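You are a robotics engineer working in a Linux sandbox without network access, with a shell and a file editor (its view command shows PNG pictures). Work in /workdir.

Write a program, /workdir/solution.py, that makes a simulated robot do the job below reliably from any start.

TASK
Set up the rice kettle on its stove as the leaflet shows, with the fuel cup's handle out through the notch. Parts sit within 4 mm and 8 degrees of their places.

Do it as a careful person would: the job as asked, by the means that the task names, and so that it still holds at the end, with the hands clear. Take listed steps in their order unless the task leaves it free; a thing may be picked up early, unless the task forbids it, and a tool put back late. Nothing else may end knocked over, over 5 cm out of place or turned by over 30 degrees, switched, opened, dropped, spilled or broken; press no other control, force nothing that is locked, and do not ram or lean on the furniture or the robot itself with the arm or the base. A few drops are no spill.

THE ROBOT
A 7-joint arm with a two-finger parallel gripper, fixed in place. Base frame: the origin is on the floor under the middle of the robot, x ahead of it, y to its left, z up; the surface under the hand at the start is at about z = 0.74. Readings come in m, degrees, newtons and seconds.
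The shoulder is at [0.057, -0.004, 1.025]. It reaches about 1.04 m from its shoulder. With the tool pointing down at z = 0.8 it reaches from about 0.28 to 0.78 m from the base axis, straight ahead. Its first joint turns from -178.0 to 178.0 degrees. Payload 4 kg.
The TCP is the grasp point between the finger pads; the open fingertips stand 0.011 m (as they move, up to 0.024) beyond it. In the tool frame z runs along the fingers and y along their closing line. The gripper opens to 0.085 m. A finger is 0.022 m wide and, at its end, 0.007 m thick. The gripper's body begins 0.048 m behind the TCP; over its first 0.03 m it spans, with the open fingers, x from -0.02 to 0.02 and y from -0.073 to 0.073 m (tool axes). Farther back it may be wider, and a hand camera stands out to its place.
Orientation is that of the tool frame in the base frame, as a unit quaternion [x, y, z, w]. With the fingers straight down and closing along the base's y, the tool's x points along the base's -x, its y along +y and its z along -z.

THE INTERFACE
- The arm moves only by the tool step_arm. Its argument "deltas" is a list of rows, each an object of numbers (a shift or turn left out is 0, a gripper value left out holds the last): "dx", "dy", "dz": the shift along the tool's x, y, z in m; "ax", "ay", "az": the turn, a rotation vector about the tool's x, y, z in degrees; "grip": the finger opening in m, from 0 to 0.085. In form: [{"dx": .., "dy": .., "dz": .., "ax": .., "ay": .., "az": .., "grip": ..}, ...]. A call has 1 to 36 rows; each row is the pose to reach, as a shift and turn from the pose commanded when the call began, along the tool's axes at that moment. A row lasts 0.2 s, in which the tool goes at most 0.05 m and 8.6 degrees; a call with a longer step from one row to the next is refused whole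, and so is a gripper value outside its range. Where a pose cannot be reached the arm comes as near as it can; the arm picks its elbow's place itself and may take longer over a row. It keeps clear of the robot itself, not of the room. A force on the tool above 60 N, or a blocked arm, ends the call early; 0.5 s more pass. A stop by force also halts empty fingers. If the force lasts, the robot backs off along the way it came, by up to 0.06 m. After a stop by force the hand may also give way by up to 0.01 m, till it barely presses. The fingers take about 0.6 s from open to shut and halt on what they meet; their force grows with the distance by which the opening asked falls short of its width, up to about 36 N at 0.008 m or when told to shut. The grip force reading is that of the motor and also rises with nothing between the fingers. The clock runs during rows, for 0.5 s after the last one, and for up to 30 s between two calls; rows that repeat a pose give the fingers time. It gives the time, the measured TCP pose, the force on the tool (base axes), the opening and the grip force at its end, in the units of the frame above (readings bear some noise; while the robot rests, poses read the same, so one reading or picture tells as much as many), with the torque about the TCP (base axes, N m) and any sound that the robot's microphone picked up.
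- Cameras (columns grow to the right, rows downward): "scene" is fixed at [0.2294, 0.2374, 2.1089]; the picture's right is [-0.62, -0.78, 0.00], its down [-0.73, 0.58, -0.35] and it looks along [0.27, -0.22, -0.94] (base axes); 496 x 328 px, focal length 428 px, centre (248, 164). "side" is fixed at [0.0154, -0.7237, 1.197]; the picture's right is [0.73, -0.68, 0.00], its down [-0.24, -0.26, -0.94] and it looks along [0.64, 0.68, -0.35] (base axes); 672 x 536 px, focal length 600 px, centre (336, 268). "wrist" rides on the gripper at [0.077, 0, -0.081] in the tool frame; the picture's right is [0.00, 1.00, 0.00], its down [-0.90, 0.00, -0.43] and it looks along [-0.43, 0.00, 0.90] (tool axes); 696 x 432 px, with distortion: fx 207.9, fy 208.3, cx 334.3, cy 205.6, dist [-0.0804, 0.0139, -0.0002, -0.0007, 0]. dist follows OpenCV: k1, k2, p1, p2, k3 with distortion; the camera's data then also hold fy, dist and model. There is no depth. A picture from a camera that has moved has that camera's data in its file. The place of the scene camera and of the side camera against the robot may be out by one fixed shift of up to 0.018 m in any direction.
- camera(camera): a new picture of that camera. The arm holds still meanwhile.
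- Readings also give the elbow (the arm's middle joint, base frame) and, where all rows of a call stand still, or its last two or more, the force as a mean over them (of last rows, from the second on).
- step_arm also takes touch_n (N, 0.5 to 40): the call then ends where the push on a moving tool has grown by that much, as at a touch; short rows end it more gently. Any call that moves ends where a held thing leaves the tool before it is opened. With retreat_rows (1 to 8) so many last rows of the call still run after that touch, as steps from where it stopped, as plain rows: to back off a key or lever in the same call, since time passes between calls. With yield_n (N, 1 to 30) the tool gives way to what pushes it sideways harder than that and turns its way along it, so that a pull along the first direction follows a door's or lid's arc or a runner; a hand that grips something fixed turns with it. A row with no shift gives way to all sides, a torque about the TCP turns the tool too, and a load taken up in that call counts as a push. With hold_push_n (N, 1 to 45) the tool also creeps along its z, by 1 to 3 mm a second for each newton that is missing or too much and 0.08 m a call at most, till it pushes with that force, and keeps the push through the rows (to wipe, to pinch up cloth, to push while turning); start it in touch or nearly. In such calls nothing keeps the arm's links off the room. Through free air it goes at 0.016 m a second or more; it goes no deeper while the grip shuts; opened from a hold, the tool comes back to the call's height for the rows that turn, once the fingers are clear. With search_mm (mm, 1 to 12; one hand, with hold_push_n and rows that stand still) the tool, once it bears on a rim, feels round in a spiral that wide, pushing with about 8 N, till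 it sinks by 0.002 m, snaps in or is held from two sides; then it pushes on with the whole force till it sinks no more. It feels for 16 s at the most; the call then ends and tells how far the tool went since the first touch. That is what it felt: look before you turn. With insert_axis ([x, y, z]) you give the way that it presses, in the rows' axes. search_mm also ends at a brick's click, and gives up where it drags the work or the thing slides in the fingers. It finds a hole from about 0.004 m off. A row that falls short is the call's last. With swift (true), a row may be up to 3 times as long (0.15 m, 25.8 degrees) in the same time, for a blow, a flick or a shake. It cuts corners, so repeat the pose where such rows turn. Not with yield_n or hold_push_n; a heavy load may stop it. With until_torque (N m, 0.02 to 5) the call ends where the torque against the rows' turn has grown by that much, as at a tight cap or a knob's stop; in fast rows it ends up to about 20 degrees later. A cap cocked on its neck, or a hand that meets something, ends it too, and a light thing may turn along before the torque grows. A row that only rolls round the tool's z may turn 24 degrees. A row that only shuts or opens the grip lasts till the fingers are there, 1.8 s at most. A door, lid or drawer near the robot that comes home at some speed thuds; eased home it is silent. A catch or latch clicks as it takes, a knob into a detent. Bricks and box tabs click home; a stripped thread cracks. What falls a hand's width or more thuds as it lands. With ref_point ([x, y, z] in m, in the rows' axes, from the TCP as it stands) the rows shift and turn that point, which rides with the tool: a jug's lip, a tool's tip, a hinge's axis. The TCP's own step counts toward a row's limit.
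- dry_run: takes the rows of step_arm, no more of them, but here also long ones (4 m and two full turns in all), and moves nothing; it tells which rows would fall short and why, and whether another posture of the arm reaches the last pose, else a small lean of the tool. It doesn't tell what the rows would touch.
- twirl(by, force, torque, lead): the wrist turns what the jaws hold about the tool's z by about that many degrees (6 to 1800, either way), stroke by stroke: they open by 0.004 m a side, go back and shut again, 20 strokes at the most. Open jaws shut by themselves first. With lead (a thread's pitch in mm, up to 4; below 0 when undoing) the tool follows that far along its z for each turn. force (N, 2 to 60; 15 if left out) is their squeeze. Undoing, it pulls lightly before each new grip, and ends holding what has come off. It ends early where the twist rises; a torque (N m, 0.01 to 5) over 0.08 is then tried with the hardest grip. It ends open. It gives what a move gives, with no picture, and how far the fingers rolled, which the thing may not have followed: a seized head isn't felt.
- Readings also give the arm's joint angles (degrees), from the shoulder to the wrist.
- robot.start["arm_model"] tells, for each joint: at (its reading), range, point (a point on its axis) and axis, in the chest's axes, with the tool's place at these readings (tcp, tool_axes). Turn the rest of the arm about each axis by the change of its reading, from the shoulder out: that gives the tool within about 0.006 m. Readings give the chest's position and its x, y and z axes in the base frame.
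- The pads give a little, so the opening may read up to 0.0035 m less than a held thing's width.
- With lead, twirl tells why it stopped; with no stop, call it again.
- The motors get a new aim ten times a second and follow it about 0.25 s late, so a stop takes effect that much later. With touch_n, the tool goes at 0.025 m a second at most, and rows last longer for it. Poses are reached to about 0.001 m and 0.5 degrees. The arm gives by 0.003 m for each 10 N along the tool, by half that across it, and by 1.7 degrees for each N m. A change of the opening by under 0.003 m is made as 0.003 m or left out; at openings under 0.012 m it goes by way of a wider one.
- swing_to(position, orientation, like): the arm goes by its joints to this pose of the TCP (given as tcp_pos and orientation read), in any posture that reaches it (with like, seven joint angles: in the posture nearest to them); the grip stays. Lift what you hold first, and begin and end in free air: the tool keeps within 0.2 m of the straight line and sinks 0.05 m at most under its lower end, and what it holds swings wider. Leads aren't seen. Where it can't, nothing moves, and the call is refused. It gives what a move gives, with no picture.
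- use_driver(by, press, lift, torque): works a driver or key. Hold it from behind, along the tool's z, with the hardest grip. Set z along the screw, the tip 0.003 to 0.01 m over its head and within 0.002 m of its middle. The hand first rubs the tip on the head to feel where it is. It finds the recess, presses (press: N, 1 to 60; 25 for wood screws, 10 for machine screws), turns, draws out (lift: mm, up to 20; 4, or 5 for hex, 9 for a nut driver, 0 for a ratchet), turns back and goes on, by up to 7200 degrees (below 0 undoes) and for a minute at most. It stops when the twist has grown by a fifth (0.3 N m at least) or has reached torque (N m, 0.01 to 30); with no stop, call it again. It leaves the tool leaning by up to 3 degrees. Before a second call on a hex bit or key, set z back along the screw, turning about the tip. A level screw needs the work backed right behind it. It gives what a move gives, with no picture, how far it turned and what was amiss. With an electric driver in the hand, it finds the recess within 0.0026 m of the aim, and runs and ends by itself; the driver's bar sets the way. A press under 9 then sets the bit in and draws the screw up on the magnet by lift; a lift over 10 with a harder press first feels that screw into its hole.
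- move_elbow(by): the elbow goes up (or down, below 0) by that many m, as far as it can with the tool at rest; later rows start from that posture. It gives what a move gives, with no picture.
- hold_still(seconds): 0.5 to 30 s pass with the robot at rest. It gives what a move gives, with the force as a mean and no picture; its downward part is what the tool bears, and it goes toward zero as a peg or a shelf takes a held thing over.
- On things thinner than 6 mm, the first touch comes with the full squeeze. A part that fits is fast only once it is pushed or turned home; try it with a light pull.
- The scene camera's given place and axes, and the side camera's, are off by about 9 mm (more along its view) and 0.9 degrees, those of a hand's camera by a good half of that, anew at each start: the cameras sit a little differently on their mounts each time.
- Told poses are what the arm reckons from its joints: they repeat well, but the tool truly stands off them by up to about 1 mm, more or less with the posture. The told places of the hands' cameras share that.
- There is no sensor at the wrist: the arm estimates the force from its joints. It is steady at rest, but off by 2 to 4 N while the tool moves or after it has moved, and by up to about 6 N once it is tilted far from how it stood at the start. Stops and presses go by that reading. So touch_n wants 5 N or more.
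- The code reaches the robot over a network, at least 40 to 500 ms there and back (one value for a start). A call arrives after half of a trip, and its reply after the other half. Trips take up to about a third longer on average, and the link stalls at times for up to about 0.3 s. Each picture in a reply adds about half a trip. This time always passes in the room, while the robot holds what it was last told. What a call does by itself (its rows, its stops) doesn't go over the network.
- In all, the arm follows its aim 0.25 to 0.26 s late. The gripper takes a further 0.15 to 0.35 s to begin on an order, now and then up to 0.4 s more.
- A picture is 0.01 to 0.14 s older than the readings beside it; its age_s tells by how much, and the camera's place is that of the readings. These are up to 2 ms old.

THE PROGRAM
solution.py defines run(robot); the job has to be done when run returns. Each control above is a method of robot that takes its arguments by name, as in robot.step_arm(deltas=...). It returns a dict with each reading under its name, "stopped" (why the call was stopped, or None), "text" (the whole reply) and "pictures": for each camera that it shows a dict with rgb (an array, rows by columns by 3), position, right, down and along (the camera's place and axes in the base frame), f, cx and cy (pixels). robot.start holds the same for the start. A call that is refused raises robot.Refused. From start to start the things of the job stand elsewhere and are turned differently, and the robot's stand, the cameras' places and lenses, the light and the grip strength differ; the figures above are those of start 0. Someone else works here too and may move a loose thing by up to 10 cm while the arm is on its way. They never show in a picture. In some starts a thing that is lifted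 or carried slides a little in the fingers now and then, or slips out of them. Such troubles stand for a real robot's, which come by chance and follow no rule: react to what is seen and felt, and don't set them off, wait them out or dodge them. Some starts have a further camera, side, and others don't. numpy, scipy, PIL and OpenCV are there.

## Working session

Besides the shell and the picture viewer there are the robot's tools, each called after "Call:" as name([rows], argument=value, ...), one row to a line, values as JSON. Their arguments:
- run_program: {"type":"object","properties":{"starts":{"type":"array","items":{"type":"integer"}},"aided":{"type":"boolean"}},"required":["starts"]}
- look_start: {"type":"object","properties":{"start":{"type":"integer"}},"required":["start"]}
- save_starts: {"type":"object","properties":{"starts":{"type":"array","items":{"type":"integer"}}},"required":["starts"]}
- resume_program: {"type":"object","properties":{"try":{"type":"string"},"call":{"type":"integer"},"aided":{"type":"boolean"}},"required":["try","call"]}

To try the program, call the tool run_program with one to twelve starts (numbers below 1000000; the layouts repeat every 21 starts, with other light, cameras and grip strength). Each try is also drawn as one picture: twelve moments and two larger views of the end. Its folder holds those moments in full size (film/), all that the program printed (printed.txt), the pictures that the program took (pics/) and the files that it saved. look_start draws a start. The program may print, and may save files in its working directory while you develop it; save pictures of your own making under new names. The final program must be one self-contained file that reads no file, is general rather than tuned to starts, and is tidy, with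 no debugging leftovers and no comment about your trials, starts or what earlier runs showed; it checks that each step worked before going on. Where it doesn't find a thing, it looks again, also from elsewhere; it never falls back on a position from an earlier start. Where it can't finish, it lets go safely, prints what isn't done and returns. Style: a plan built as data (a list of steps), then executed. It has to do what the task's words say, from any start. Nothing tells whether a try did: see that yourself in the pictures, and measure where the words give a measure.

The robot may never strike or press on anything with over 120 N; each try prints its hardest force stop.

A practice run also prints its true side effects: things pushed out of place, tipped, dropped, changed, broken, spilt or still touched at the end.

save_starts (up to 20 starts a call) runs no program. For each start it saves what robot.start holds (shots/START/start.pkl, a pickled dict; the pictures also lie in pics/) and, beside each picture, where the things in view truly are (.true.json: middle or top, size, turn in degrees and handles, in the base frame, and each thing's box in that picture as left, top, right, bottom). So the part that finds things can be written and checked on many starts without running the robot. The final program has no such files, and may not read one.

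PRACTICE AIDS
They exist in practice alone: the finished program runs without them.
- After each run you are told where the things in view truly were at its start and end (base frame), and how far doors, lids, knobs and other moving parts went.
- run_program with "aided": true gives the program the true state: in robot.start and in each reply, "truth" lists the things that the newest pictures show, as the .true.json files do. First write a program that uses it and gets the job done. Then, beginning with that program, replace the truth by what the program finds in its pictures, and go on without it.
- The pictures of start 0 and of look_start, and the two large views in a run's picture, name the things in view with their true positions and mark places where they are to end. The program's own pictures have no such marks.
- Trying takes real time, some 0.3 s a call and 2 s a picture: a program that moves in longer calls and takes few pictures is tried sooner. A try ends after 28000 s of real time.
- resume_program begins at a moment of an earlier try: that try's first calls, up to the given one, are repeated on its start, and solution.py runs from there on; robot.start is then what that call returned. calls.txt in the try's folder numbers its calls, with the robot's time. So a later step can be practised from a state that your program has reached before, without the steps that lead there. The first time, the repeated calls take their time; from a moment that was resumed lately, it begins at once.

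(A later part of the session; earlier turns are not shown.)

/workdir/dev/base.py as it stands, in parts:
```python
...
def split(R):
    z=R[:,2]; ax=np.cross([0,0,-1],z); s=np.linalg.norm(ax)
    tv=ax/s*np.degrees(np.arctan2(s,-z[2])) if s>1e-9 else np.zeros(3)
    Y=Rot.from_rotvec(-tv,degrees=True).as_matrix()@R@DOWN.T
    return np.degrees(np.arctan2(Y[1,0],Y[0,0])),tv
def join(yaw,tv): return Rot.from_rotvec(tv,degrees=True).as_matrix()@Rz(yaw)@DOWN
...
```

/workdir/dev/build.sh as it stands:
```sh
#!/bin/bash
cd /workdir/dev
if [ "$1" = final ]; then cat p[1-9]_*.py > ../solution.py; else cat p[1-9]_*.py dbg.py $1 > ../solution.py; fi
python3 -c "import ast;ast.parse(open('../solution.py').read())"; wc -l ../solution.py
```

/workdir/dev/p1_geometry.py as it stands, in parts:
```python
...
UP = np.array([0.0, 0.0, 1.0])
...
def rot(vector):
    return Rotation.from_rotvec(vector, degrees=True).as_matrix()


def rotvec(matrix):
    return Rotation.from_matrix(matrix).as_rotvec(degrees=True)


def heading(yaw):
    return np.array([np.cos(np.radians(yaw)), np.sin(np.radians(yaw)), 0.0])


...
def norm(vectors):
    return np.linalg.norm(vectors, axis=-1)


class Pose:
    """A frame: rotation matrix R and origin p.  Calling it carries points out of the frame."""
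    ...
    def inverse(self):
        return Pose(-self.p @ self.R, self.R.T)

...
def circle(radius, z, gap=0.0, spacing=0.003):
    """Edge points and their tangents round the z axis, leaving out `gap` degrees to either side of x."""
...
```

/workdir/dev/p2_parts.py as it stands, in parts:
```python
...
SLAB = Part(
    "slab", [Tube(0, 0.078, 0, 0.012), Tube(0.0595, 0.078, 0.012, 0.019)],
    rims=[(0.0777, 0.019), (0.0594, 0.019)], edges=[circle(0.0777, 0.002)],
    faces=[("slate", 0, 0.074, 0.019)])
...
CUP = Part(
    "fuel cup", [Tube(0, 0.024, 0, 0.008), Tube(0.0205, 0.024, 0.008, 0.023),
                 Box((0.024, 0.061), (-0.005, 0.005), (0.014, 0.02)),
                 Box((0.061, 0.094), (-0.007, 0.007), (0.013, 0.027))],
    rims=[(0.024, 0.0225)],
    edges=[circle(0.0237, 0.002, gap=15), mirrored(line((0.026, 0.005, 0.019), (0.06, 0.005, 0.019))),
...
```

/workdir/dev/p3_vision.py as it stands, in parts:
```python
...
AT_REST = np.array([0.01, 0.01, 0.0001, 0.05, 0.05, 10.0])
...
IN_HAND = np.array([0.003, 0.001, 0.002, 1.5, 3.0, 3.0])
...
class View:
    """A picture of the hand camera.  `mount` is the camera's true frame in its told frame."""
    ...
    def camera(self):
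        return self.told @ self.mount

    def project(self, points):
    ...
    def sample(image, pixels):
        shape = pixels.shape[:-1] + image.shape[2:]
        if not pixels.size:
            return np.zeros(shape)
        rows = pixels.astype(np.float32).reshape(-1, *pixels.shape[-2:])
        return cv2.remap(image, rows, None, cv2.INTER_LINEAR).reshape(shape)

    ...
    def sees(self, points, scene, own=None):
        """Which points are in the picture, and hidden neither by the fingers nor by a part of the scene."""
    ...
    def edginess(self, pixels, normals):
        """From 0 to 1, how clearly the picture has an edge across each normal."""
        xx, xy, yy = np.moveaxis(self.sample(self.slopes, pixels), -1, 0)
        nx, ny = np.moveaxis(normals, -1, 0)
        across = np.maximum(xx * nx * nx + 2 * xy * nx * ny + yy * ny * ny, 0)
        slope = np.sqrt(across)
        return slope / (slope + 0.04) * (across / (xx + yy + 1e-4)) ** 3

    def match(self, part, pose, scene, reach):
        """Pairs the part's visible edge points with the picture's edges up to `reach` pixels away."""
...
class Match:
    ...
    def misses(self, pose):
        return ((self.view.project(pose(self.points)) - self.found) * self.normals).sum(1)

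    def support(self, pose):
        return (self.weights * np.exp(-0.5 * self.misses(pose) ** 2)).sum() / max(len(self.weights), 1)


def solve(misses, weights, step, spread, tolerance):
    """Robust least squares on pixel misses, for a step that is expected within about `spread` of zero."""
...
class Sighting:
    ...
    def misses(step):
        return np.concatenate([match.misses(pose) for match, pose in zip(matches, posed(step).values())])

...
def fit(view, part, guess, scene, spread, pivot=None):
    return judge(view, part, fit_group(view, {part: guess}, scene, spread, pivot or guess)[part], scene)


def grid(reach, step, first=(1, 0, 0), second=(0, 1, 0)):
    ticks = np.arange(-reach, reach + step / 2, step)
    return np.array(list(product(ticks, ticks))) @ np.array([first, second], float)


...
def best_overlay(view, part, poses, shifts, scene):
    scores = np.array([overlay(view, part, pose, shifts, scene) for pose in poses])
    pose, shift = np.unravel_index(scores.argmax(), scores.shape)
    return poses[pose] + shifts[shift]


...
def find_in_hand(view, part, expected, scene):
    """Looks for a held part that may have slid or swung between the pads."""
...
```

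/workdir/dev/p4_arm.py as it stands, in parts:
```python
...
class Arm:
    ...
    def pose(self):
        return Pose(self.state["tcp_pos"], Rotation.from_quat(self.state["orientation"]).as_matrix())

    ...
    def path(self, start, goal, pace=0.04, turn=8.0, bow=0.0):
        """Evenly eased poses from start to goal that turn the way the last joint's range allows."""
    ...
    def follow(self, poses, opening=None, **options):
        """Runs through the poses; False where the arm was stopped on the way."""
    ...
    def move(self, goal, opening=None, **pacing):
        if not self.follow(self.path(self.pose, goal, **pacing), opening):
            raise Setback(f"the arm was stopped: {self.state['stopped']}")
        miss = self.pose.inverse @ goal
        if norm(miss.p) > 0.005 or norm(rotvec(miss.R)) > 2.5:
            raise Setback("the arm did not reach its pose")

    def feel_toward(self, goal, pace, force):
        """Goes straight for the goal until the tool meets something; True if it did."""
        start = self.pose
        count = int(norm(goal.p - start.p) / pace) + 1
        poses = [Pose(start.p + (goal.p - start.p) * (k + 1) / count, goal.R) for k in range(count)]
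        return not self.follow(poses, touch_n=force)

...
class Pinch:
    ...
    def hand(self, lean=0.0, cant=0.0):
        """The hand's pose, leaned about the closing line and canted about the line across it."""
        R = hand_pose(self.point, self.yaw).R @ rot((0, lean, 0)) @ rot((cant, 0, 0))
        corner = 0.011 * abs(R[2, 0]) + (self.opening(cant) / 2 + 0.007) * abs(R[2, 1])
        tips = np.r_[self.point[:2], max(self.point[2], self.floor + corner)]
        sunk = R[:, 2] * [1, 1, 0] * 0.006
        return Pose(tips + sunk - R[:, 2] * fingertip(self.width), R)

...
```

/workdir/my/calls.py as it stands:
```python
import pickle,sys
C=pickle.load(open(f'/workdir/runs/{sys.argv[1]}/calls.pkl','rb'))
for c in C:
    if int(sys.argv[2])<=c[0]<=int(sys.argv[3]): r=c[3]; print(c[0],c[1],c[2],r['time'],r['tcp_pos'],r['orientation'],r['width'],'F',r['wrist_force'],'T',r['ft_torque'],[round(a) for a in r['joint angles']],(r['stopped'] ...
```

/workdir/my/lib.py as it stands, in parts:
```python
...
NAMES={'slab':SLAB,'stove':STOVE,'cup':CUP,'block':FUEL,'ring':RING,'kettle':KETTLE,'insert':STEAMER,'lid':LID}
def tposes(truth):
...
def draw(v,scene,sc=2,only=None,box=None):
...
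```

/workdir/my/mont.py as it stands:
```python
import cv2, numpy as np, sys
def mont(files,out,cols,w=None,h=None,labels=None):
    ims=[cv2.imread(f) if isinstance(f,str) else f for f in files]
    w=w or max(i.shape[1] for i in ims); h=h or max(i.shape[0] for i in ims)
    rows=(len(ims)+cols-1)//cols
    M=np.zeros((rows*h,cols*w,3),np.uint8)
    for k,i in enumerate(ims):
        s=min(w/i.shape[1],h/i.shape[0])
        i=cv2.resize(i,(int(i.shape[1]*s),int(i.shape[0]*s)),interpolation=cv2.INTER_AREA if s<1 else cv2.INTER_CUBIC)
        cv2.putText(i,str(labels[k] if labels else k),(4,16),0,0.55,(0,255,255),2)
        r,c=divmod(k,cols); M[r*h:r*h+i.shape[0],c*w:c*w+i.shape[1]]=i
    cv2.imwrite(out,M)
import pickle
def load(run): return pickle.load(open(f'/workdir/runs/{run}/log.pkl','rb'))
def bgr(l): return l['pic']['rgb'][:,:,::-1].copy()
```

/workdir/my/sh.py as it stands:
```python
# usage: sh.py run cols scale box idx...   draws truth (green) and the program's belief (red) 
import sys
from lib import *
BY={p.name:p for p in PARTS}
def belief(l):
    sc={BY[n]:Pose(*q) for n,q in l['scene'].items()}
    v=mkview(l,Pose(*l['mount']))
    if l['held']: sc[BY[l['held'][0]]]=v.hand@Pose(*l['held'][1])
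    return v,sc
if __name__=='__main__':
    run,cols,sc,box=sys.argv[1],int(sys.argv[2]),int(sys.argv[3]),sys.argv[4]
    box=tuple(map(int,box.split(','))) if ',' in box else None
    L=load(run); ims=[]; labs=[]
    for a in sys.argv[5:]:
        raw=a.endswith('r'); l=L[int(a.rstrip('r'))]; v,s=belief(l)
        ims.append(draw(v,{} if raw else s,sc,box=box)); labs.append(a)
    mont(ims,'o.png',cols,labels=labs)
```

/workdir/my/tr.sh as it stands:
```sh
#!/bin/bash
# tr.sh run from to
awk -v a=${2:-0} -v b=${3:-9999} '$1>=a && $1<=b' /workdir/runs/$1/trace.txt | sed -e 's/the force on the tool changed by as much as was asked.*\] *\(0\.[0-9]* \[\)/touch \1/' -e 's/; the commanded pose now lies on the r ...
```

Call:
resume_program(try="008_start8", call=173, aided=true)

```text
start 8: the program ran to its end; ended at 299 s after 9 calls; force stops 0; side effects: none; picture: runs/010_start8/film.png
truly, at the start (base frame, m): round stove slab middle [0.678, 0.099, 0.749], turned -171.0 degrees; clay stove middle [0.45, 0.315, 0.78], turned 85.0 degrees; iron fuel cup middle [0.671, 0.45, 0.753], turned 73.0 degrees; blue fuel block middle [0.737, -0.216, 0.755], turned 62.0 degrees; iron stove ring middle [0.677, 0.29, 0.749], turned -65.0 degrees; flanged rice kettle middle [0.486, -0.207, 0.776], turned -170.0 degrees; steamer insert middle [0.415, -0.023, 0.755], turned 70.0 degrees; wooden kettle lid middle [0.63, -0.117, 0.761], turned 96.0 degrees
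truly, at the end (base frame, m): round stove slab middle [0.678, 0.099, 0.749], turned -171.0 degrees; clay stove middle [0.681, 0.101, 0.796], turned -93.0 degrees; iron fuel cup middle [0.647, 0.101, 0.776], turned -90.0 degrees; blue fuel block middle [0.68, 0.101, 0.787], turned 118.0 degrees; iron stove ring middle [0.679, 0.098, 0.837], turned -88.0 degrees; flanged rice kettle middle [0.486, -0.207, 0.776], turned -170.0 degrees; steamer insert middle [0.415, -0.023, 0.755], turned 70.0 degrees; wooden kettle lid middle [0.63, -0.117, 0.761], turned 96.0 degrees; leaflet middle [0.946, 0.072, 0.873], turned -91.0 degrees
start [0.6328, 0.0744, 0.8542] [-0.5, 3.9, 2.5] 0.0175 [('stove', [0.681, 0.101, 0.796], 5), ('ring', [0.679, 0.098, 0.839], 3)]
open [0.6323, 0.0736, 0.8526] [-1.2, 0.9, 1.1] 0.0252 [('stove', [0.681, 0.101, 0.796], 5), ('ring', [0.679, 0.098, 0.837], 5)]
up [0.632, 0.0733, 0.8582] [0.4, 0.7, -0.8] 0.0252 [('stove', [0.681, 0.101, 0.796], 5), ('ring', [0.679, 0.098, 0.837], 5)]
up [0.6322, 0.0733, 0.8648] [-1.8, 1.1, -0.1] 0.0252 [('stove', [0.681, 0.101, 0.796], 5), ('ring', [0.679, 0.098, 0.837], 5)]
up [0.6317, 0.0733, 0.8707] [-1.1, 0.6, -0.2] 0.0252 [('stove', [0.681, 0.101, 0.796], 5), ('ring', [0.679, 0.098, 0.837], 5)]
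```

```bash
cd /workdir/dev; cat > x1.py <<'E'

def run(robot):
    arm=Arm(robot)
    def show(tag):
        r=robot.camera(camera='wrist'); 
        print(tag,arm.state['tcp_pos'],arm.state['wrist_force'],[(t['centre'],t.get('tilt')) for t in r['truth'] if t['name'].split()[-1] in('stove','ring')])
        return [t for t in r['truth'] if 'clay' in t['name']][0]['tilt']
    R=arm.pose.R; c=np.array([0.6318,0.0737,0.0])
    for off in [(0,-1),(0,-2),(1,0),(2,0),(0,1),(0,2),(-1,0),(-2,0),(1,-1.5),(2,2),(-2,-2)]:
        g=c+np.r_[off,0]/1000
        arm.move(Pose(g+0.875*UP,R),pace=0.01); e=[]
        for z in (0.870,0.868,0.866,0.865):
            arm.follow([Pose(g+z*UP,R)]); e.append(tuple(((arm.pose.p-g)[:2]*1e3).round(1).tolist()))
        print(e)
        arm.feel_toward(Pose(g+0.847*UP,R),0.0015,7.0)
        if show(off)>1: break
        arm.move(arm.pose+0.015*UP,pace=0.01)
E
./build.sh x1.py
```

```text
1265 ../solution.py
```

Call:
resume_program(try="008_start8", call=172, aided=true)

```text
start 8: the program ran to its end; ended at 399 s after 88 calls; force stops 0; side effects: ks ring is still touched; picture: runs/011_start8/film.png
truly, at the start (base frame, m): round stove slab middle [0.678, 0.099, 0.749], turned -171.0 degrees; clay stove middle [0.45, 0.315, 0.78], turned 85.0 degrees; iron fuel cup middle [0.671, 0.45, 0.753], turned 73.0 degrees; blue fuel block middle [0.737, -0.216, 0.755], turned 62.0 degrees; iron stove ring middle [0.677, 0.29, 0.749], turned -65.0 degrees; flanged rice kettle middle [0.486, -0.207, 0.776], turned -170.0 degrees; steamer insert middle [0.415, -0.023, 0.755], turned 70.0 degrees; wooden kettle lid middle [0.63, -0.117, 0.761], turned 96.0 degrees
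truly, at the end (base frame, m): round stove slab middle [0.678, 0.099, 0.749], turned -171.0 degrees; clay stove middle [0.678, 0.098, 0.792], turned -93.0 degrees; iron fuel cup middle [0.643, 0.099, 0.773], turned -92.0 degrees; blue fuel block middle [0.679, 0.097, 0.783], turned 90.0 degrees; iron stove ring middle [0.676, 0.095, 0.855], turned -86.0 degrees; flanged rice kettle middle [0.486, -0.207, 0.776], turned -170.0 degrees; steamer insert middle [0.415, -0.023, 0.755], turned 70.0 degrees; wooden kettle lid middle [0.63, -0.117, 0.761], turned 96.0 degrees; leaflet middle [0.946, 0.072, 0.873], turned -91.0 degrees
[(0.0, 0.1), (-0.1, -0.2), (0.2, -0.3), (0.2, -0.3)]
(0, -1) [0.6313, 0.0728, 0.8529] [-0.9, 3.3, -1.1] [([0.678, 0.098, 0.792], 0), ([0.678, 0.098, 0.833], 0)]
[(-0.2, 0.3), (0.4, -0.8), (-0.2, 0.2), (-0.2, 0.2)]
(0, -2) [0.6319, 0.0719, 0.8527] [-2.0, 1.6, -0.2] [([0.678, 0.098, 0.792], 0), ([0.678, 0.097, 0.833], 0)]
[(-0.7, -0.6), (0.9, 0.4), (0.1, -0.5), (-0.7, 0.5)]
(1, 0) [0.6326, 0.0736, 0.8527] [-0.4, 1.8, -0.6] [([0.678, 0.098, 0.792], 0), ([0.679, 0.098, 0.833], 0)]
[(0.1, -0.1), (0.0, 0.1), (-0.1, 0.0), (-0.1, -0.2)]
(2, 0) [0.6337, 0.0728, 0.8537] [-1.6, 0.5, 1.0] [([0.678, 0.098, 0.792], 0), ([0.68, 0.098, 0.838], 4)]
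[(0.3, -0.7), (0.0, 0.2), (-0.3, 0.0), (0.4, 0.3)]
(0, 1) [0.6319, 0.0743, 0.8526] [-0.3, 0.3, 0.4] [([0.678, 0.098, 0.792], 0), ([0.679, 0.099, 0.833], 0)]
[(-0.5, -0.7), (0.0, -0.2), (-0.1, -0.1), (0.6, 0.7)]
(0, 2) [0.6311, 0.075, 0.8526] [-0.9, 2.3, 1.1] [([0.678, 0.098, 0.792], 0), ([0.678, 0.099, 0.833], 0)]
[(-0.9, -0.2), (0.5, -0.5), (-0.1, 0.6), (0.6, -0.8)]
(-1, 0) [0.6305, 0.0737, 0.8526] [-1.9, 1.5, 0.1] [([0.678, 0.098, 0.792], 0), ([0.677, 0.098, 0.833], 0)]
[(-0.2, -0.4), (0.3, 0.0), (0.3, -0.3), (-0.3, 0.6)]
(-2, 0) [0.6305, 0.0733, 0.8525] [0.6, 0.3, 0.0] [([0.678, 0.098, 0.792], 0), ([0.677, 0.098, 0.833], 0)]
[(-0.2, 0.2), (-0.4, -0.4), (0.0, -0.2), (0.5, 0.7)]
(1, -1.5) [0.6322, 0.0726, 0.8527] [-2.2, 1.4, -0.6] [([0.678, 0.098, 0.792], 0), ([0.679, 0.097, 0.833], 0)]
[(-0.4, 0.3), (0.3, 0.3), (-0.6, -0.3), (0.9, 0.3)]
(2, 2) [0.6341, 0.0754, 0.8564] [-2.3, 1.7, 1.2] [([0.678, 0.098, 0.792], 0), ([0.681, 0.1, 0.84], 3)]
[(-0.6, 0.4), (0.7, -0.1), (-0.1, 0.2), (-0.5, 0.0)]
(-2, -2) [0.6293, 0.0715, 0.8608] [0.2, 2.6, -0.4] [([0.678, 0.098, 0.792], 0), ([0.676, 0.096, 0.84], 1)]
```

```bash
cd /workdir/my; ./tr.sh 008_start9 160 168 | tail -5; ./tr.sh 008_start7 156 163; python3 calls.py 008_start7 156 162 | cut -c1-100;  python3 calls.py 008_start8 114 119 | cut -c1-100; cat > a2.py <<'E'
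from sh import *
ims=[];labs=[]
def idx(run,n): return [i for i,l in enumerate(load(run)) if l['n']==n][0]
C=[('008_start8',19),('008_start9',idx('008_start9',167)),('008_start8',idx('008_start8',287))]
for run,i in C:
    l=load(run)[i]; v,s=belief(l); ims.append(draw(v,{},2,box=(220,50,450,280))); labs.append(f'{run[4:]} {i}')
for run,i in C:
    l=load(run)[i]; v,s=belief(l); T=tposes(l['truth'])
    p=BY[l['held'][0]]; r=find_in_hand(v,p,s[p],{}); print(r.quality,r.shown,r.pose.p-T[p].p,r.pose.tilt,v.match(p,r.pose,{},1.5).support(r.pose)); s[p]=r.pose
    ims.append(draw(v,s,2,only=[p],box=(220,50,450,280))); labs.append('')
mont(ims,'o.png',3,labels=labs)
E
python3 a2.py
```

```text
163 290s pic 41 pick:steamer
163 290s held [-0.3 0.6 -0.3] [-0.3 -1.1 -0. ] q0.32 s0.58 w 0.0151 err [-1.5 -1. 0.4]
163 290s pick steamer True J [-1.0, 56.6, 3.2, 62.0, -2.9, 61.6, -11.4] lean 0
167 296s pic 42 seat:steamer
167 296s SETBACK measure_held the steamer is not seen in the hand
160 287s pic 38 pick:steamer
160 287s held [ 0.3 -0.8 -0.3] [ 0.5 -0.8 -0. ] q0.48 s0.60 w 0.0161 err [-0.5 0.6 0.8]
160 287s pick steamer True J [-41.4, 53.3, -7.5, 70.2, 7.3, 57.3, 63.7] lean 0
162 291s # heard: thud | stopped in row 4: the held thing left the tool; the commanded pose is now the measured one [0.5496, -0.2901, 0.9352] 0.0 [-3.3, -1.2, 0
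162 291s SETBACK seat the steamer slipped out of the fingers
156 step_arm {} 281.9 [0.5327, -0.3641, 0.8064] [0.965, 0.261, 0.0, 0.001] 0.0384 F [-1.6, 1.2, 2.0]
157 step_arm {'touch_n': 8.0} 284.2 [0.5324, -0.3637, 0.7759] [0.964, 0.266, -0.003, -0.002] 0.0384 
158 step_arm {} 285.5 [0.5324, -0.3637, 0.776] [0.964, 0.266, -0.003, -0.002] 0.0161 F [-4.2, 0.6, -
159 step_arm {} 287.4 [0.5324, -0.3639, 0.7965] [0.964, 0.266, -0.003, -0.002] 0.0161 F [-2.9, -0.2,
161 step_arm {} 290.0 [0.532, -0.3642, 0.9345] [0.964, 0.266, -0.003, -0.002] 0.0161 F [-0.7, -1.1, 
162 step_arm {} 291.4 [0.5496, -0.2901, 0.9352] [0.945, 0.326, -0.001, -0.001] 0.0 F [-3.3, -1.2, 0.
114 step_arm {} 202.1 [0.6186, -0.308, 0.8037] [0.966, -0.257, 0.001, -0.001] 0.0583 F [-1.2, 2.1, 1
115 step_arm {'touch_n': 8.0} 203.6 [0.6193, -0.3071, 0.7857] [0.967, -0.253, -0.002, 0.002] 0.0583 
116 step_arm {} 205.5 [0.6193, -0.3072, 0.7859] [0.967, -0.253, -0.002, 0.002] 0.036 F [-1.3, -0.7, 
117 step_arm {} 207.2 [0.6197, -0.3071, 0.8064] [0.967, -0.253, -0.002, 0.002] 0.036 F [-2.2, 2.0, 1
119 step_arm {} 208.8 [0.6188, -0.3069, 0.8957] [0.967, -0.253, -0.002, 0.003] 0.0245 F [-0.4, 0.7, 
0.7684603450533081 0.49295774647887325 [ 0.00020519 -0.00116591  0.00705656] 8.020837787472384 0.7684603450533081
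0.26960307897134955 0.5901639344262295 [-0.00062373 -0.00029674  0.00203992] 0.6477151495106953 0.5590904891118804
0.2905096372866747 0.5901639344262295 [-0.00122991 -0.00039599  0.00120319] 1.015226693113705 0.5954834253519077
```

View /workdir/my/o.png

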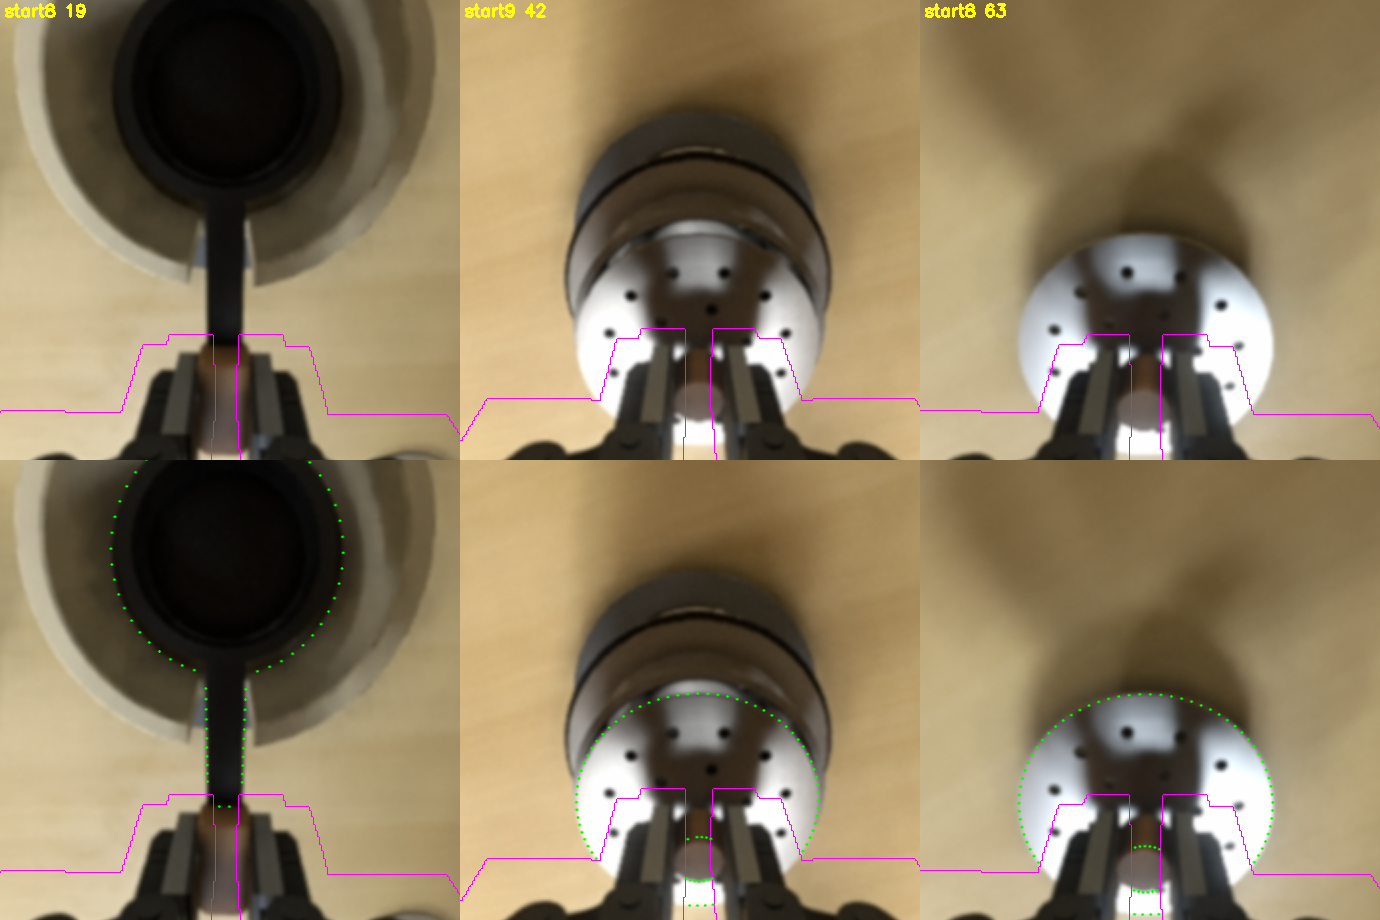

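```bash
cd /workdir/my; cat > a3.py <<'E'
from sh import *
L=load('008_start8')
for i in (18,19,20):
    l=L[i]; v,s=belief(l); t=[t for t in l['truth'] if 'cup' in t['name']][0]; print(i,t['centre'],t['tilt'],t['foot_top_z'],t['size'],l['last']['tcp_pos'],180-v.hand.tilt)
    pads=v.hand@Pose((0,0,0.015))
    e=v.hand@Pose(*L[18]['held'][1])
    for sw,dz in ((0,0),(-4,0.002),(4,0.002),(-4,0.006),(0,0.005),(8,0.008),(-8,0)):
        g=pads@Pose((0,0,dz),rot((0,sw,0)))@pads.inverse@e
        r=fit(v,CUP,g,{},IN_HAND,pads); d=pads.inverse@r.pose@e.inverse@pads
        print('  ',sw,dz,'q%.2f'%r.quality,(d.p*1e3).round(1),rotvec(d.R).round(1),'centre',r.pose(np.array([.035,0,.0135])).round(4))
E
python3 a3.py
```

```text
18 [0.552, 0.421, 0.774] 0 [0.76, 0.787] [0.048, 0.118, 0.027] [0.5932, 0.4078, 0.7935] 0.2562913759056187
   0 0 q0.85 [0.4 0.1 0.3] [-0.  -0.5  0. ] centre [0.5519 0.4202 0.7732]
   -4 0.002 q0.78 [0.3 0.1 0.6] [ 0.  -0.7  0. ] centre [0.5521 0.4201 0.7728]
   4 0.002 q0.83 [0.4 0.  3. ] [-0.   1.4  0.1] centre [0.5518 0.4202 0.772 ]
   -4 0.006 q0.68 [ 1.7 -0.   6.9] [-0.  -6.9 -0.1] centre [0.5514 0.4201 0.7619]
   0 0.005 q0.83 [0.4 0.  4.5] [0.  2.4 0.1] centre [0.5517 0.4202 0.7713]
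   8 0.008 q0.83 [ 0.6 -0.   8.4] [0.  5.5 0.1] centre [0.5515 0.4203 0.7696]
   -8 0 q0.48 [0.6 0.  0.6] [ 0.  -8.  -0.1] centre [0.5526 0.4198 0.7674]
19 [0.642, 0.099, 0.852] 4 [0.834, 0.87] [0.048, 0.118, 0.027] [0.5989, 0.0998, 0.8753] 0.1620244272666298
   0 0 q0.46 [-1.1  0.   0.7] [-0.  -0.5  0.4] centre [0.6406 0.0985 0.8549]
   -4 0.002 q0.58 [0.1 0.2 1.7] [-0.  -3.7  0.2] centre [0.6414 0.0984 0.8515]
   4 0.002 q0.38 [-0.6  0.1  2.7] [-0.   3.1  0.3] centre [0.6413 0.0985 0.8556]
   -4 0.006 q0.61 [-0.   0.2  5.2] [-0.  -1.5  0.2] centre [0.6416 0.0984 0.8497]
   0 0.005 q0.62 [-0.2  0.2  5.5] [-0.1 -1.   0.2] centre [0.6415 0.0984 0.8497]
   8 0.008 q0.46 [-0.9  0.2  8.6] [-0.1  6.5  0.3] centre [0.6411 0.0984 0.8522]
   -8 0 q0.61 [ 0.4  0.2 -0.2] [ 0.  -5.2  0.3] centre [0.6415 0.0984 0.8523]
20 [0.644, 0.099, 0.859] 10 [0.835, 0.883] [0.048, 0.118, 0.027] [0.6051, 0.1, 0.8869] 8.044118274678482
   0 0 q0.74 [0.2 0.2 0.5] [-0.  -2.7  0.4] centre [0.6444 0.099  0.8592]
   -4 0.002 q0.73 [0.2 0.2 1. ] [-0.  -2.4  0.3] centre [0.6444 0.099  0.8589]
   4 0.002 q0.43 [1.6 0.2 2.6] [-0.   2.9  0.1] centre [0.6464 0.0991 0.861 ]
   -4 0.006 q0.51 [-1.4  0.3  5.8] [-0. -4.  0.] centre [0.6417 0.0992 0.8533]
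   0 0.005 q0.74 [0.1 0.2 5.2] [-0.   0.5  0.3] centre [0.6442 0.099  0.857 ]
   8 0.008 q0.42 [-0.1  0.7  8.7] [-0.1  6.1 -0.6] centre [0.6443 0.0993 0.8575]
   -8 0 q0.50 [-0.8  0.3  0.2] [ 0.  -7.7  0.2] centre [0.6421 0.0991 0.8561]
```

```bash
cd /workdir/my; cat > a4.py <<'E'
import os,collections
from sh import *
import lib
rng=np.random.default_rng(0)
CFG=[(0.04,1e-4,3),(0.02,1e-4,3),(0.02,4e-5,3),(0.01,4e-5,3),(0.02,2e-5,5),(0.01,1e-4,3)]
def mk(c,e,pw):
    def edginess(self, pixels, normals):
        xx, xy, yy = np.moveaxis(self.sample(self.slopes, pixels), -1, 0)
        nx, ny = np.moveaxis(normals, -1, 0)
        across = np.maximum(xx * nx * nx + 2 * xy * nx * ny + yy * ny * ny, 0)
        slope = np.sqrt(across)
        return slope / (slope + c) * (across / (xx + yy + e)) ** pw
    return edginess
res=collections.defaultdict(list); noise=[]
for run in sorted(glob.glob('/workdir/runs/008_*')):
    L=load(os.path.basename(run))
    for i,l in enumerate(L[:50]):
        if 'survey' in l['tag'] or 'calib' in l['tag']: continue
        nm=[x.split(':')[1] for x in l['tag'].split('/') if ':' in x][0]; p=BY[nm]
        v,s=belief(l); T=tposes(l['truth'])
        if p not in T or p not in s: continue
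        if i<10: noise.append(np.sqrt(np.percentile((v.slopes[...,0]+v.slopes[...,2])[v.free>0],30)))
        kind='hand' if l['held'] else 'stack' if 'inspect' in l['tag'] else 'table'
        sp=IN_HAND if kind=='hand' else AT_REST
        View.edginess=mk(*CFG[0])
        g=Pose(T[p].p,s[p].R if kind=='hand' else T[p].R)
        a=fit(v,p,best_overlay(v,p,[g],grid(0.002,0.001),s),s,sp).pose
        negs=[fit(v,p,g+heading(rng.uniform(0,360))*rng.uniform(0.008,0.03),s,sp).pose for _ in range(3)]
        negs=[n for n in negs if norm(n.p-a.p)>0.006]
        row=[]
        for cfg in CFG:
            View.edginess=mk(*cfg); row.append([v.match(p,q,s,1.5).support(q) for q in [a]+negs])
        res[nm,kind].append([(r[0],max(r[1:],default=0)) for r in row])
print(np.round(noise,4))
for k,r in sorted(res.items()):
    r=np.array(r); print('%-11s %-5s %3d'%(*k,len(r)),' | '.join('%.2f %.2f / %.2f %.2f'%(r[:,c,0].min(),np.median(r[:,c,0]),np.median(r[:,c,1]),r[:,c,1].max()) for c in range(len(CFG))))
E
time python3 a4.py
```

```text
[0.0056 0.0062 0.0053 0.0057 0.0064 0.0065 0.0057 0.004  0.0051 0.0053
 0.0048 0.0054 0.0073 0.0072 0.0048 0.004  0.0047 0.0031 0.0049 0.0042]
fuel block  hand   24 0.36 0.59 / 0.06 0.30 | 0.41 0.65 / 0.08 0.34 | 0.42 0.66 / 0.09 0.35 | 0.45 0.70 / 0.11 0.38 | 0.39 0.64 / 0.07 0.32 | 0.44 0.69 / 0.09 0.37
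fuel block  stack   8 0.68 0.72 / 0.16 0.30 | 0.73 0.76 / 0.19 0.35 | 0.73 0.76 / 0.19 0.35 | 0.76 0.79 / 0.21 0.38 | 0.71 0.75 / 0.16 0.33 | 0.75 0.79 / 0.20 0.37
fuel block  table  24 0.59 0.68 / 0.07 0.24 | 0.65 0.76 / 0.09 0.27 | 0.66 0.76 / 0.11 0.28 | 0.70 0.81 / 0.13 0.32 | 0.64 0.74 / 0.09 0.26 | 0.69 0.80 / 0.11 0.30
fuel cup    hand   24 0.39 0.81 / 0.10 0.21 | 0.43 0.86 / 0.12 0.22 | 0.43 0.87 / 0.14 0.23 | 0.45 0.89 / 0.16 0.25 | 0.43 0.86 / 0.12 0.21 | 0.45 0.89 / 0.14 0.24
fuel cup    stack  10 0.38 0.47 / 0.10 0.20 | 0.45 0.53 / 0.13 0.25 | 0.46 0.55 / 0.14 0.26 | 0.51 0.59 / 0.16 0.30 | 0.43 0.50 / 0.11 0.23 | 0.49 0.58 / 0.15 0.28
fuel cup    table  31 0.00 0.74 / 0.14 0.37 | 0.00 0.79 / 0.16 0.41 | 0.00 0.80 / 0.17 0.42 | 0.00 0.83 / 0.19 0.45 | 0.00 0.78 / 0.15 0.40 | 0.00 0.82 / 0.17 0.43
kettle      hand   17 0.36 0.63 / 0.10 0.18 | 0.39 0.70 / 0.12 0.20 | 0.40 0.72 / 0.14 0.21 | 0.43 0.77 / 0.16 0.23 | 0.39 0.70 / 0.12 0.19 | 0.42 0.75 / 0.14 0.22
kettle      stack   6 0.65 0.74 / 0.23 0.33 | 0.70 0.79 / 0.26 0.36 | 0.71 0.80 / 0.27 0.37 | 0.75 0.84 / 0.29 0.39 | 0.69 0.78 / 0.25 0.34 | 0.74 0.83 / 0.28 0.38
kettle      table  16 0.52 0.59 / 0.16 0.23 | 0.59 0.67 / 0.19 0.26 | 0.61 0.68 / 0.20 0.27 | 0.66 0.73 / 0.22 0.30 | 0.59 0.66 / 0.18 0.26 | 0.63 0.72 / 0.20 0.28
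lid         hand    9 0.44 0.46 / 0.15 0.21 | 0.49 0.52 / 0.18 0.24 | 0.50 0.53 / 0.19 0.25 | 0.53 0.57 / 0.22 0.27 | 0.48 0.52 / 0.18 0.22 | 0.52 0.56 / 0.20 0.26
lid         stack   4 0.54 0.61 / 0.27 0.50 | 0.60 0.66 / 0.30 0.54 | 0.61 0.67 / 0.30 0.55 | 0.65 0.70 / 0.32 0.57 | 0.59 0.65 / 0.29 0.53 | 0.64 0.69 / 0.31 0.57
lid         table  14 0.50 0.57 / 0.20 0.35 | 0.57 0.64 / 0.23 0.40 | 0.58 0.65 / 0.24 0.41 | 0.62 0.69 / 0.26 0.44 | 0.56 0.63 / 0.23 0.39 | 0.61 0.68 / 0.25 0.43
ring        hand   17 0.58 0.69 / 0.09 0.13 | 0.64 0.74 / 0.11 0.16 | 0.64 0.75 / 0.12 0.17 | 0.68 0.78 / 0.14 0.20 | 0.63 0.73 / 0.11 0.15 | 0.67 0.77 / 0.12 0.18
ring        stack   8 0.36 0.65 / 0.14 0.18 | 0.40 0.70 / 0.17 0.21 | 0.41 0.70 / 0.18 0.22 | 0.44 0.73 / 0.20 0.25 | 0.39 0.69 / 0.15 0.20 | 0.42 0.73 / 0.18 0.23
ring        table  20 0.61 0.66 / 0.12 0.18 | 0.66 0.71 / 0.14 0.20 | 0.67 0.72 / 0.16 0.22 | 0.70 0.76 / 0.19 0.24 | 0.66 0.71 / 0.15 0.20 | 0.69 0.74 / 0.16 0.22
steamer     hand   16 0.53 0.62 / 0.09 0.18 | 0.59 0.68 / 0.10 0.20 | 0.60 0.69 / 0.11 0.20 | 0.63 0.73 / 0.13 0.22 | 0.57 0.67 / 0.09 0.19 | 0.62 0.72 / 0.12 0.21
steamer     stack   6 0.42 0.45 / 0.16 0.21 | 0.47 0.51 / 0.19 0.24 | 0.48 0.52 / 0.20 0.24 | 0.51 0.56 / 0.22 0.27 | 0.45 0.49 / 0.16 0.22 | 0.50 0.54 / 0.21 0.26
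steamer     table  18 0.36 0.55 / 0.07 0.11 | 0.46 0.65 / 0.09 0.14 | 0.49 0.67 / 0.10 0.15 | 0.56 0.74 / 0.12 0.18 | 0.46 0.65 / 0.08 0.14 | 0.53 0.72 / 0.10 0.16
stove       hand   22 0.41 0.53 / 0.13 0.21 | 0.47 0.60 / 0.15 0.24 | 0.48 0.62 / 0.16 0.25 | 0.52 0.66 / 0.18 0.27 | 0.47 0.60 / 0.14 0.23 | 0.51 0.64 / 0.16 0.26
stove       stack  10 0.53 0.58 / 0.13 0.20 | 0.60 0.65 / 0.15 0.24 | 0.62 0.66 / 0.16 0.26 | 0.66 0.70 / 0.18 0.29 | 0.60 0.64 / 0.14 0.24 | 0.65 0.69 / 0.16 0.27
stove       table  22 0.51 0.54 / 0.13 0.25 | 0.57 0.61 / 0.15 0.28 | 0.59 0.63 / 0.16 0.29 | 0.62 0.68 / 0.19 0.31 | 0.57 0.61 / 0.15 0.27 | 0.61 0.66 / 0.17 0.30
real	0m44.708s
user	0m44.376s
sys	0m0.415s
```

```bash
cd /workdir/dev; sed -i 's/return slope \/ (slope + 0.04) \* (across \/ (xx + yy + 1e-4)) \*\* 3/return slope \/ (slope + 0.015) * (across \/ (xx + yy + 4e-5)) ** 3/' p3_vision.py; cd ../my; cat > a5.py <<'E'
import os,collections
from sh import *
def groups(p):
    g=[(f'rim r{r} z{z}',circle(r,z,p.gap,min(0.003,r/6))) for r,z in p.rims]+[(f'edge{k} {e[0,:3].round(4)}',e) for k,e in enumerate(p.edges)]
    return [n for n,_ in g],np.concatenate([np.full(len(e),k) for k,(_,e) in enumerate(g)])
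acc=collections.defaultdict(list)
for run in sorted(sum((glob.glob(f'/workdir/runs/{a}_*') for a in sys.argv[1:]),[])):
    L=load(os.path.basename(run))
    for i,l in enumerate(L[:46]):
        if 'survey' in l['tag']: continue
        nm=([x.split(':')[1] for x in l['tag'].split('/') if ':' in x]+['slab'])[0]; p=BY[nm]
        if p is SLAB: l=dict(l,mount=L[8]['mount'])
        v,s=belief(l); T=tposes(l['truth'])
        if p not in T or l['held']: continue
        if [t for t in l['truth'] if NAMES.get(t['name'].split()[-1]) is p][0].get('tilt',0)>1: continue
        s={**s,p:T[p]}
        a=fit(v,p,best_overlay(v,p,[T[p]],grid(0.002,0.001),s),s,AT_REST).pose
        names,gid=groups(p); P=a(p.points); seen=v.sees(P,{**s,p:a},own=p); m=v.match(p,a,s,2)
        Tn=p.tangents[seen]@a.R.T; P=P[seen]; out=np.cross(Tn,UP)
        sg=np.sign(((P-a.p)*out).sum(1)); out=out*np.where(sg==0,1,sg)[:,None]
        J=np.stack([((v.project(P+1e-3*d)-v.project(P))*m.normals).sum(1) for d in (out,UP)],1)
        for k,n in enumerate(names):
            q=gid[seen]==k; acc[nm,n].append(np.c_[J[q],-m.misses(a)[q],m.weights[q]])
for (nm,n),a in acc.items():
    a=np.vstack(a)
    if len(a)<10: continue
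    x=np.zeros(2)
    for _ in range(10):
        w=a[:,3]/(1+((a[:,2]-a[:,:2]@x)/0.6)**2); x=np.linalg.solve((a[:,:2].T*w)@a[:,:2]+np.eye(2)*w.sum()*0.01,(a[:,:2].T*w)@a[:,2])
    r=a[:,2]-a[:,:2]@x
    print('%-10s %-34s n%5d  dr %.2f dz %.2f  support %.2f -> %.2f'%(nm,n,len(a),*x,(a[:,3]*np.exp(-.5*a[:,2]**2)).mean(),(a[:,3]*np.exp(-.5*r**2)).mean()))
E
python3 a5.py 008 | sort
```

```text
fuel block edge0 [-0.0179 -0.0015  0.0115]    n  476  dr 0.03 dz -0.02  support 0.68 -> 0.68
fuel block rim r0.0175 z0.0297                n 1152  dr -0.18 dz 0.15  support 0.83 -> 0.84
fuel cup   edge0 [-0.0237 -0.0015  0.002 ]    n   74  dr 0.18 dz 1.33  support 0.61 -> 0.63
fuel cup   edge1 [0.0288 0.005  0.019 ]       n  806  dr -0.13 dz 0.07  support 0.83 -> 0.84
fuel cup   edge2 [0.061  0.0042 0.0255]       n  898  dr 0.09 dz -0.40  support 0.66 -> 0.66
fuel cup   rim r0.024 z0.0225                 n 1794  dr -0.13 dz -0.07  support 0.79 -> 0.80
kettle     rim r0.0428 z0.072                 n 1580  dr 0.11 dz -0.14  support 0.88 -> 0.89
kettle     rim r0.046 z0.072                  n 1729  dr 0.15 dz 0.06  support 0.66 -> 0.67
kettle     rim r0.0583 z0.032                 n 1610  dr 0.00 dz 0.83  support 0.68 -> 0.70
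lid        edge0 [-0.053  -0.0015  0.006 ]    n  260  dr 0.14 dz 0.36  support 0.61 -> 0.61
lid        edge1 [0.012  0.0441 0.0415]       n  872  dr 0.13 dz -1.62  support 0.64 -> 0.67
lid        edge2 [-0.024   0.0441  0.0415]    n  910  dr 0.10 dz -1.61  support 0.67 -> 0.70
lid        rim r0.053 z0.0185                 n 1235  dr -0.05 dz 0.34  support 0.69 -> 0.69
ring       edge0 [-0.0608 -0.0015  0.008 ]    n  664  dr -0.16 dz 0.65  support 0.74 -> 0.77
ring       edge1 [-0.045  -0.0015  0.    ]    n 1766  dr -0.14 dz -0.06  support 0.78 -> 0.80
ring       rim r0.046 z0.018                  n 2263  dr 0.25 dz 0.26  support 0.52 -> 0.54
ring       rim r0.0609 z0.018                 n 3014  dr 0.12 dz -0.23  support 0.86 -> 0.87
slab       edge0 [-0.0777 -0.0015  0.002 ]    n  426  dr 0.13 dz 0.23  support 0.78 -> 0.79
slab       rim r0.0594 z0.019                 n 4960  dr -0.09 dz -0.25  support 0.84 -> 0.85
slab       rim r0.0777 z0.019                 n 6480  dr -0.08 dz 0.19  support 0.82 -> 0.82
steamer    rim r0.0077 z0.029                 n  792  dr -0.19 dz 0.07  support 0.69 -> 0.71
steamer    rim r0.0411 z0.003                 n 1770  dr -0.03 dz -0.04  support 0.66 -> 0.66
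stove      edge0 [-0.058  -0.0015  0.002 ]    n  833  dr 0.06 dz 0.57  support 0.70 -> 0.70
stove      edge1 [0.0497 0.0098 0.08  ]       n  588  dr 0.09 dz -0.11  support 0.36 -> 0.36
stove      edge2 [0.049  0.0097 0.0229]       n 1096  dr 0.00 dz 0.00  support 0.53 -> 0.53
stove      edge3 [0.057  0.0109 0.0229]       n   22  dr -0.00 dz -0.00  support 0.17 -> 0.17
stove      rim r0.0502 z0.08                  n 2824  dr -0.14 dz -0.22  support 0.78 -> 0.80
stove      rim r0.0578 z0.08                  n 3221  dr -0.10 dz -0.28  support 0.67 -> 0.68
```

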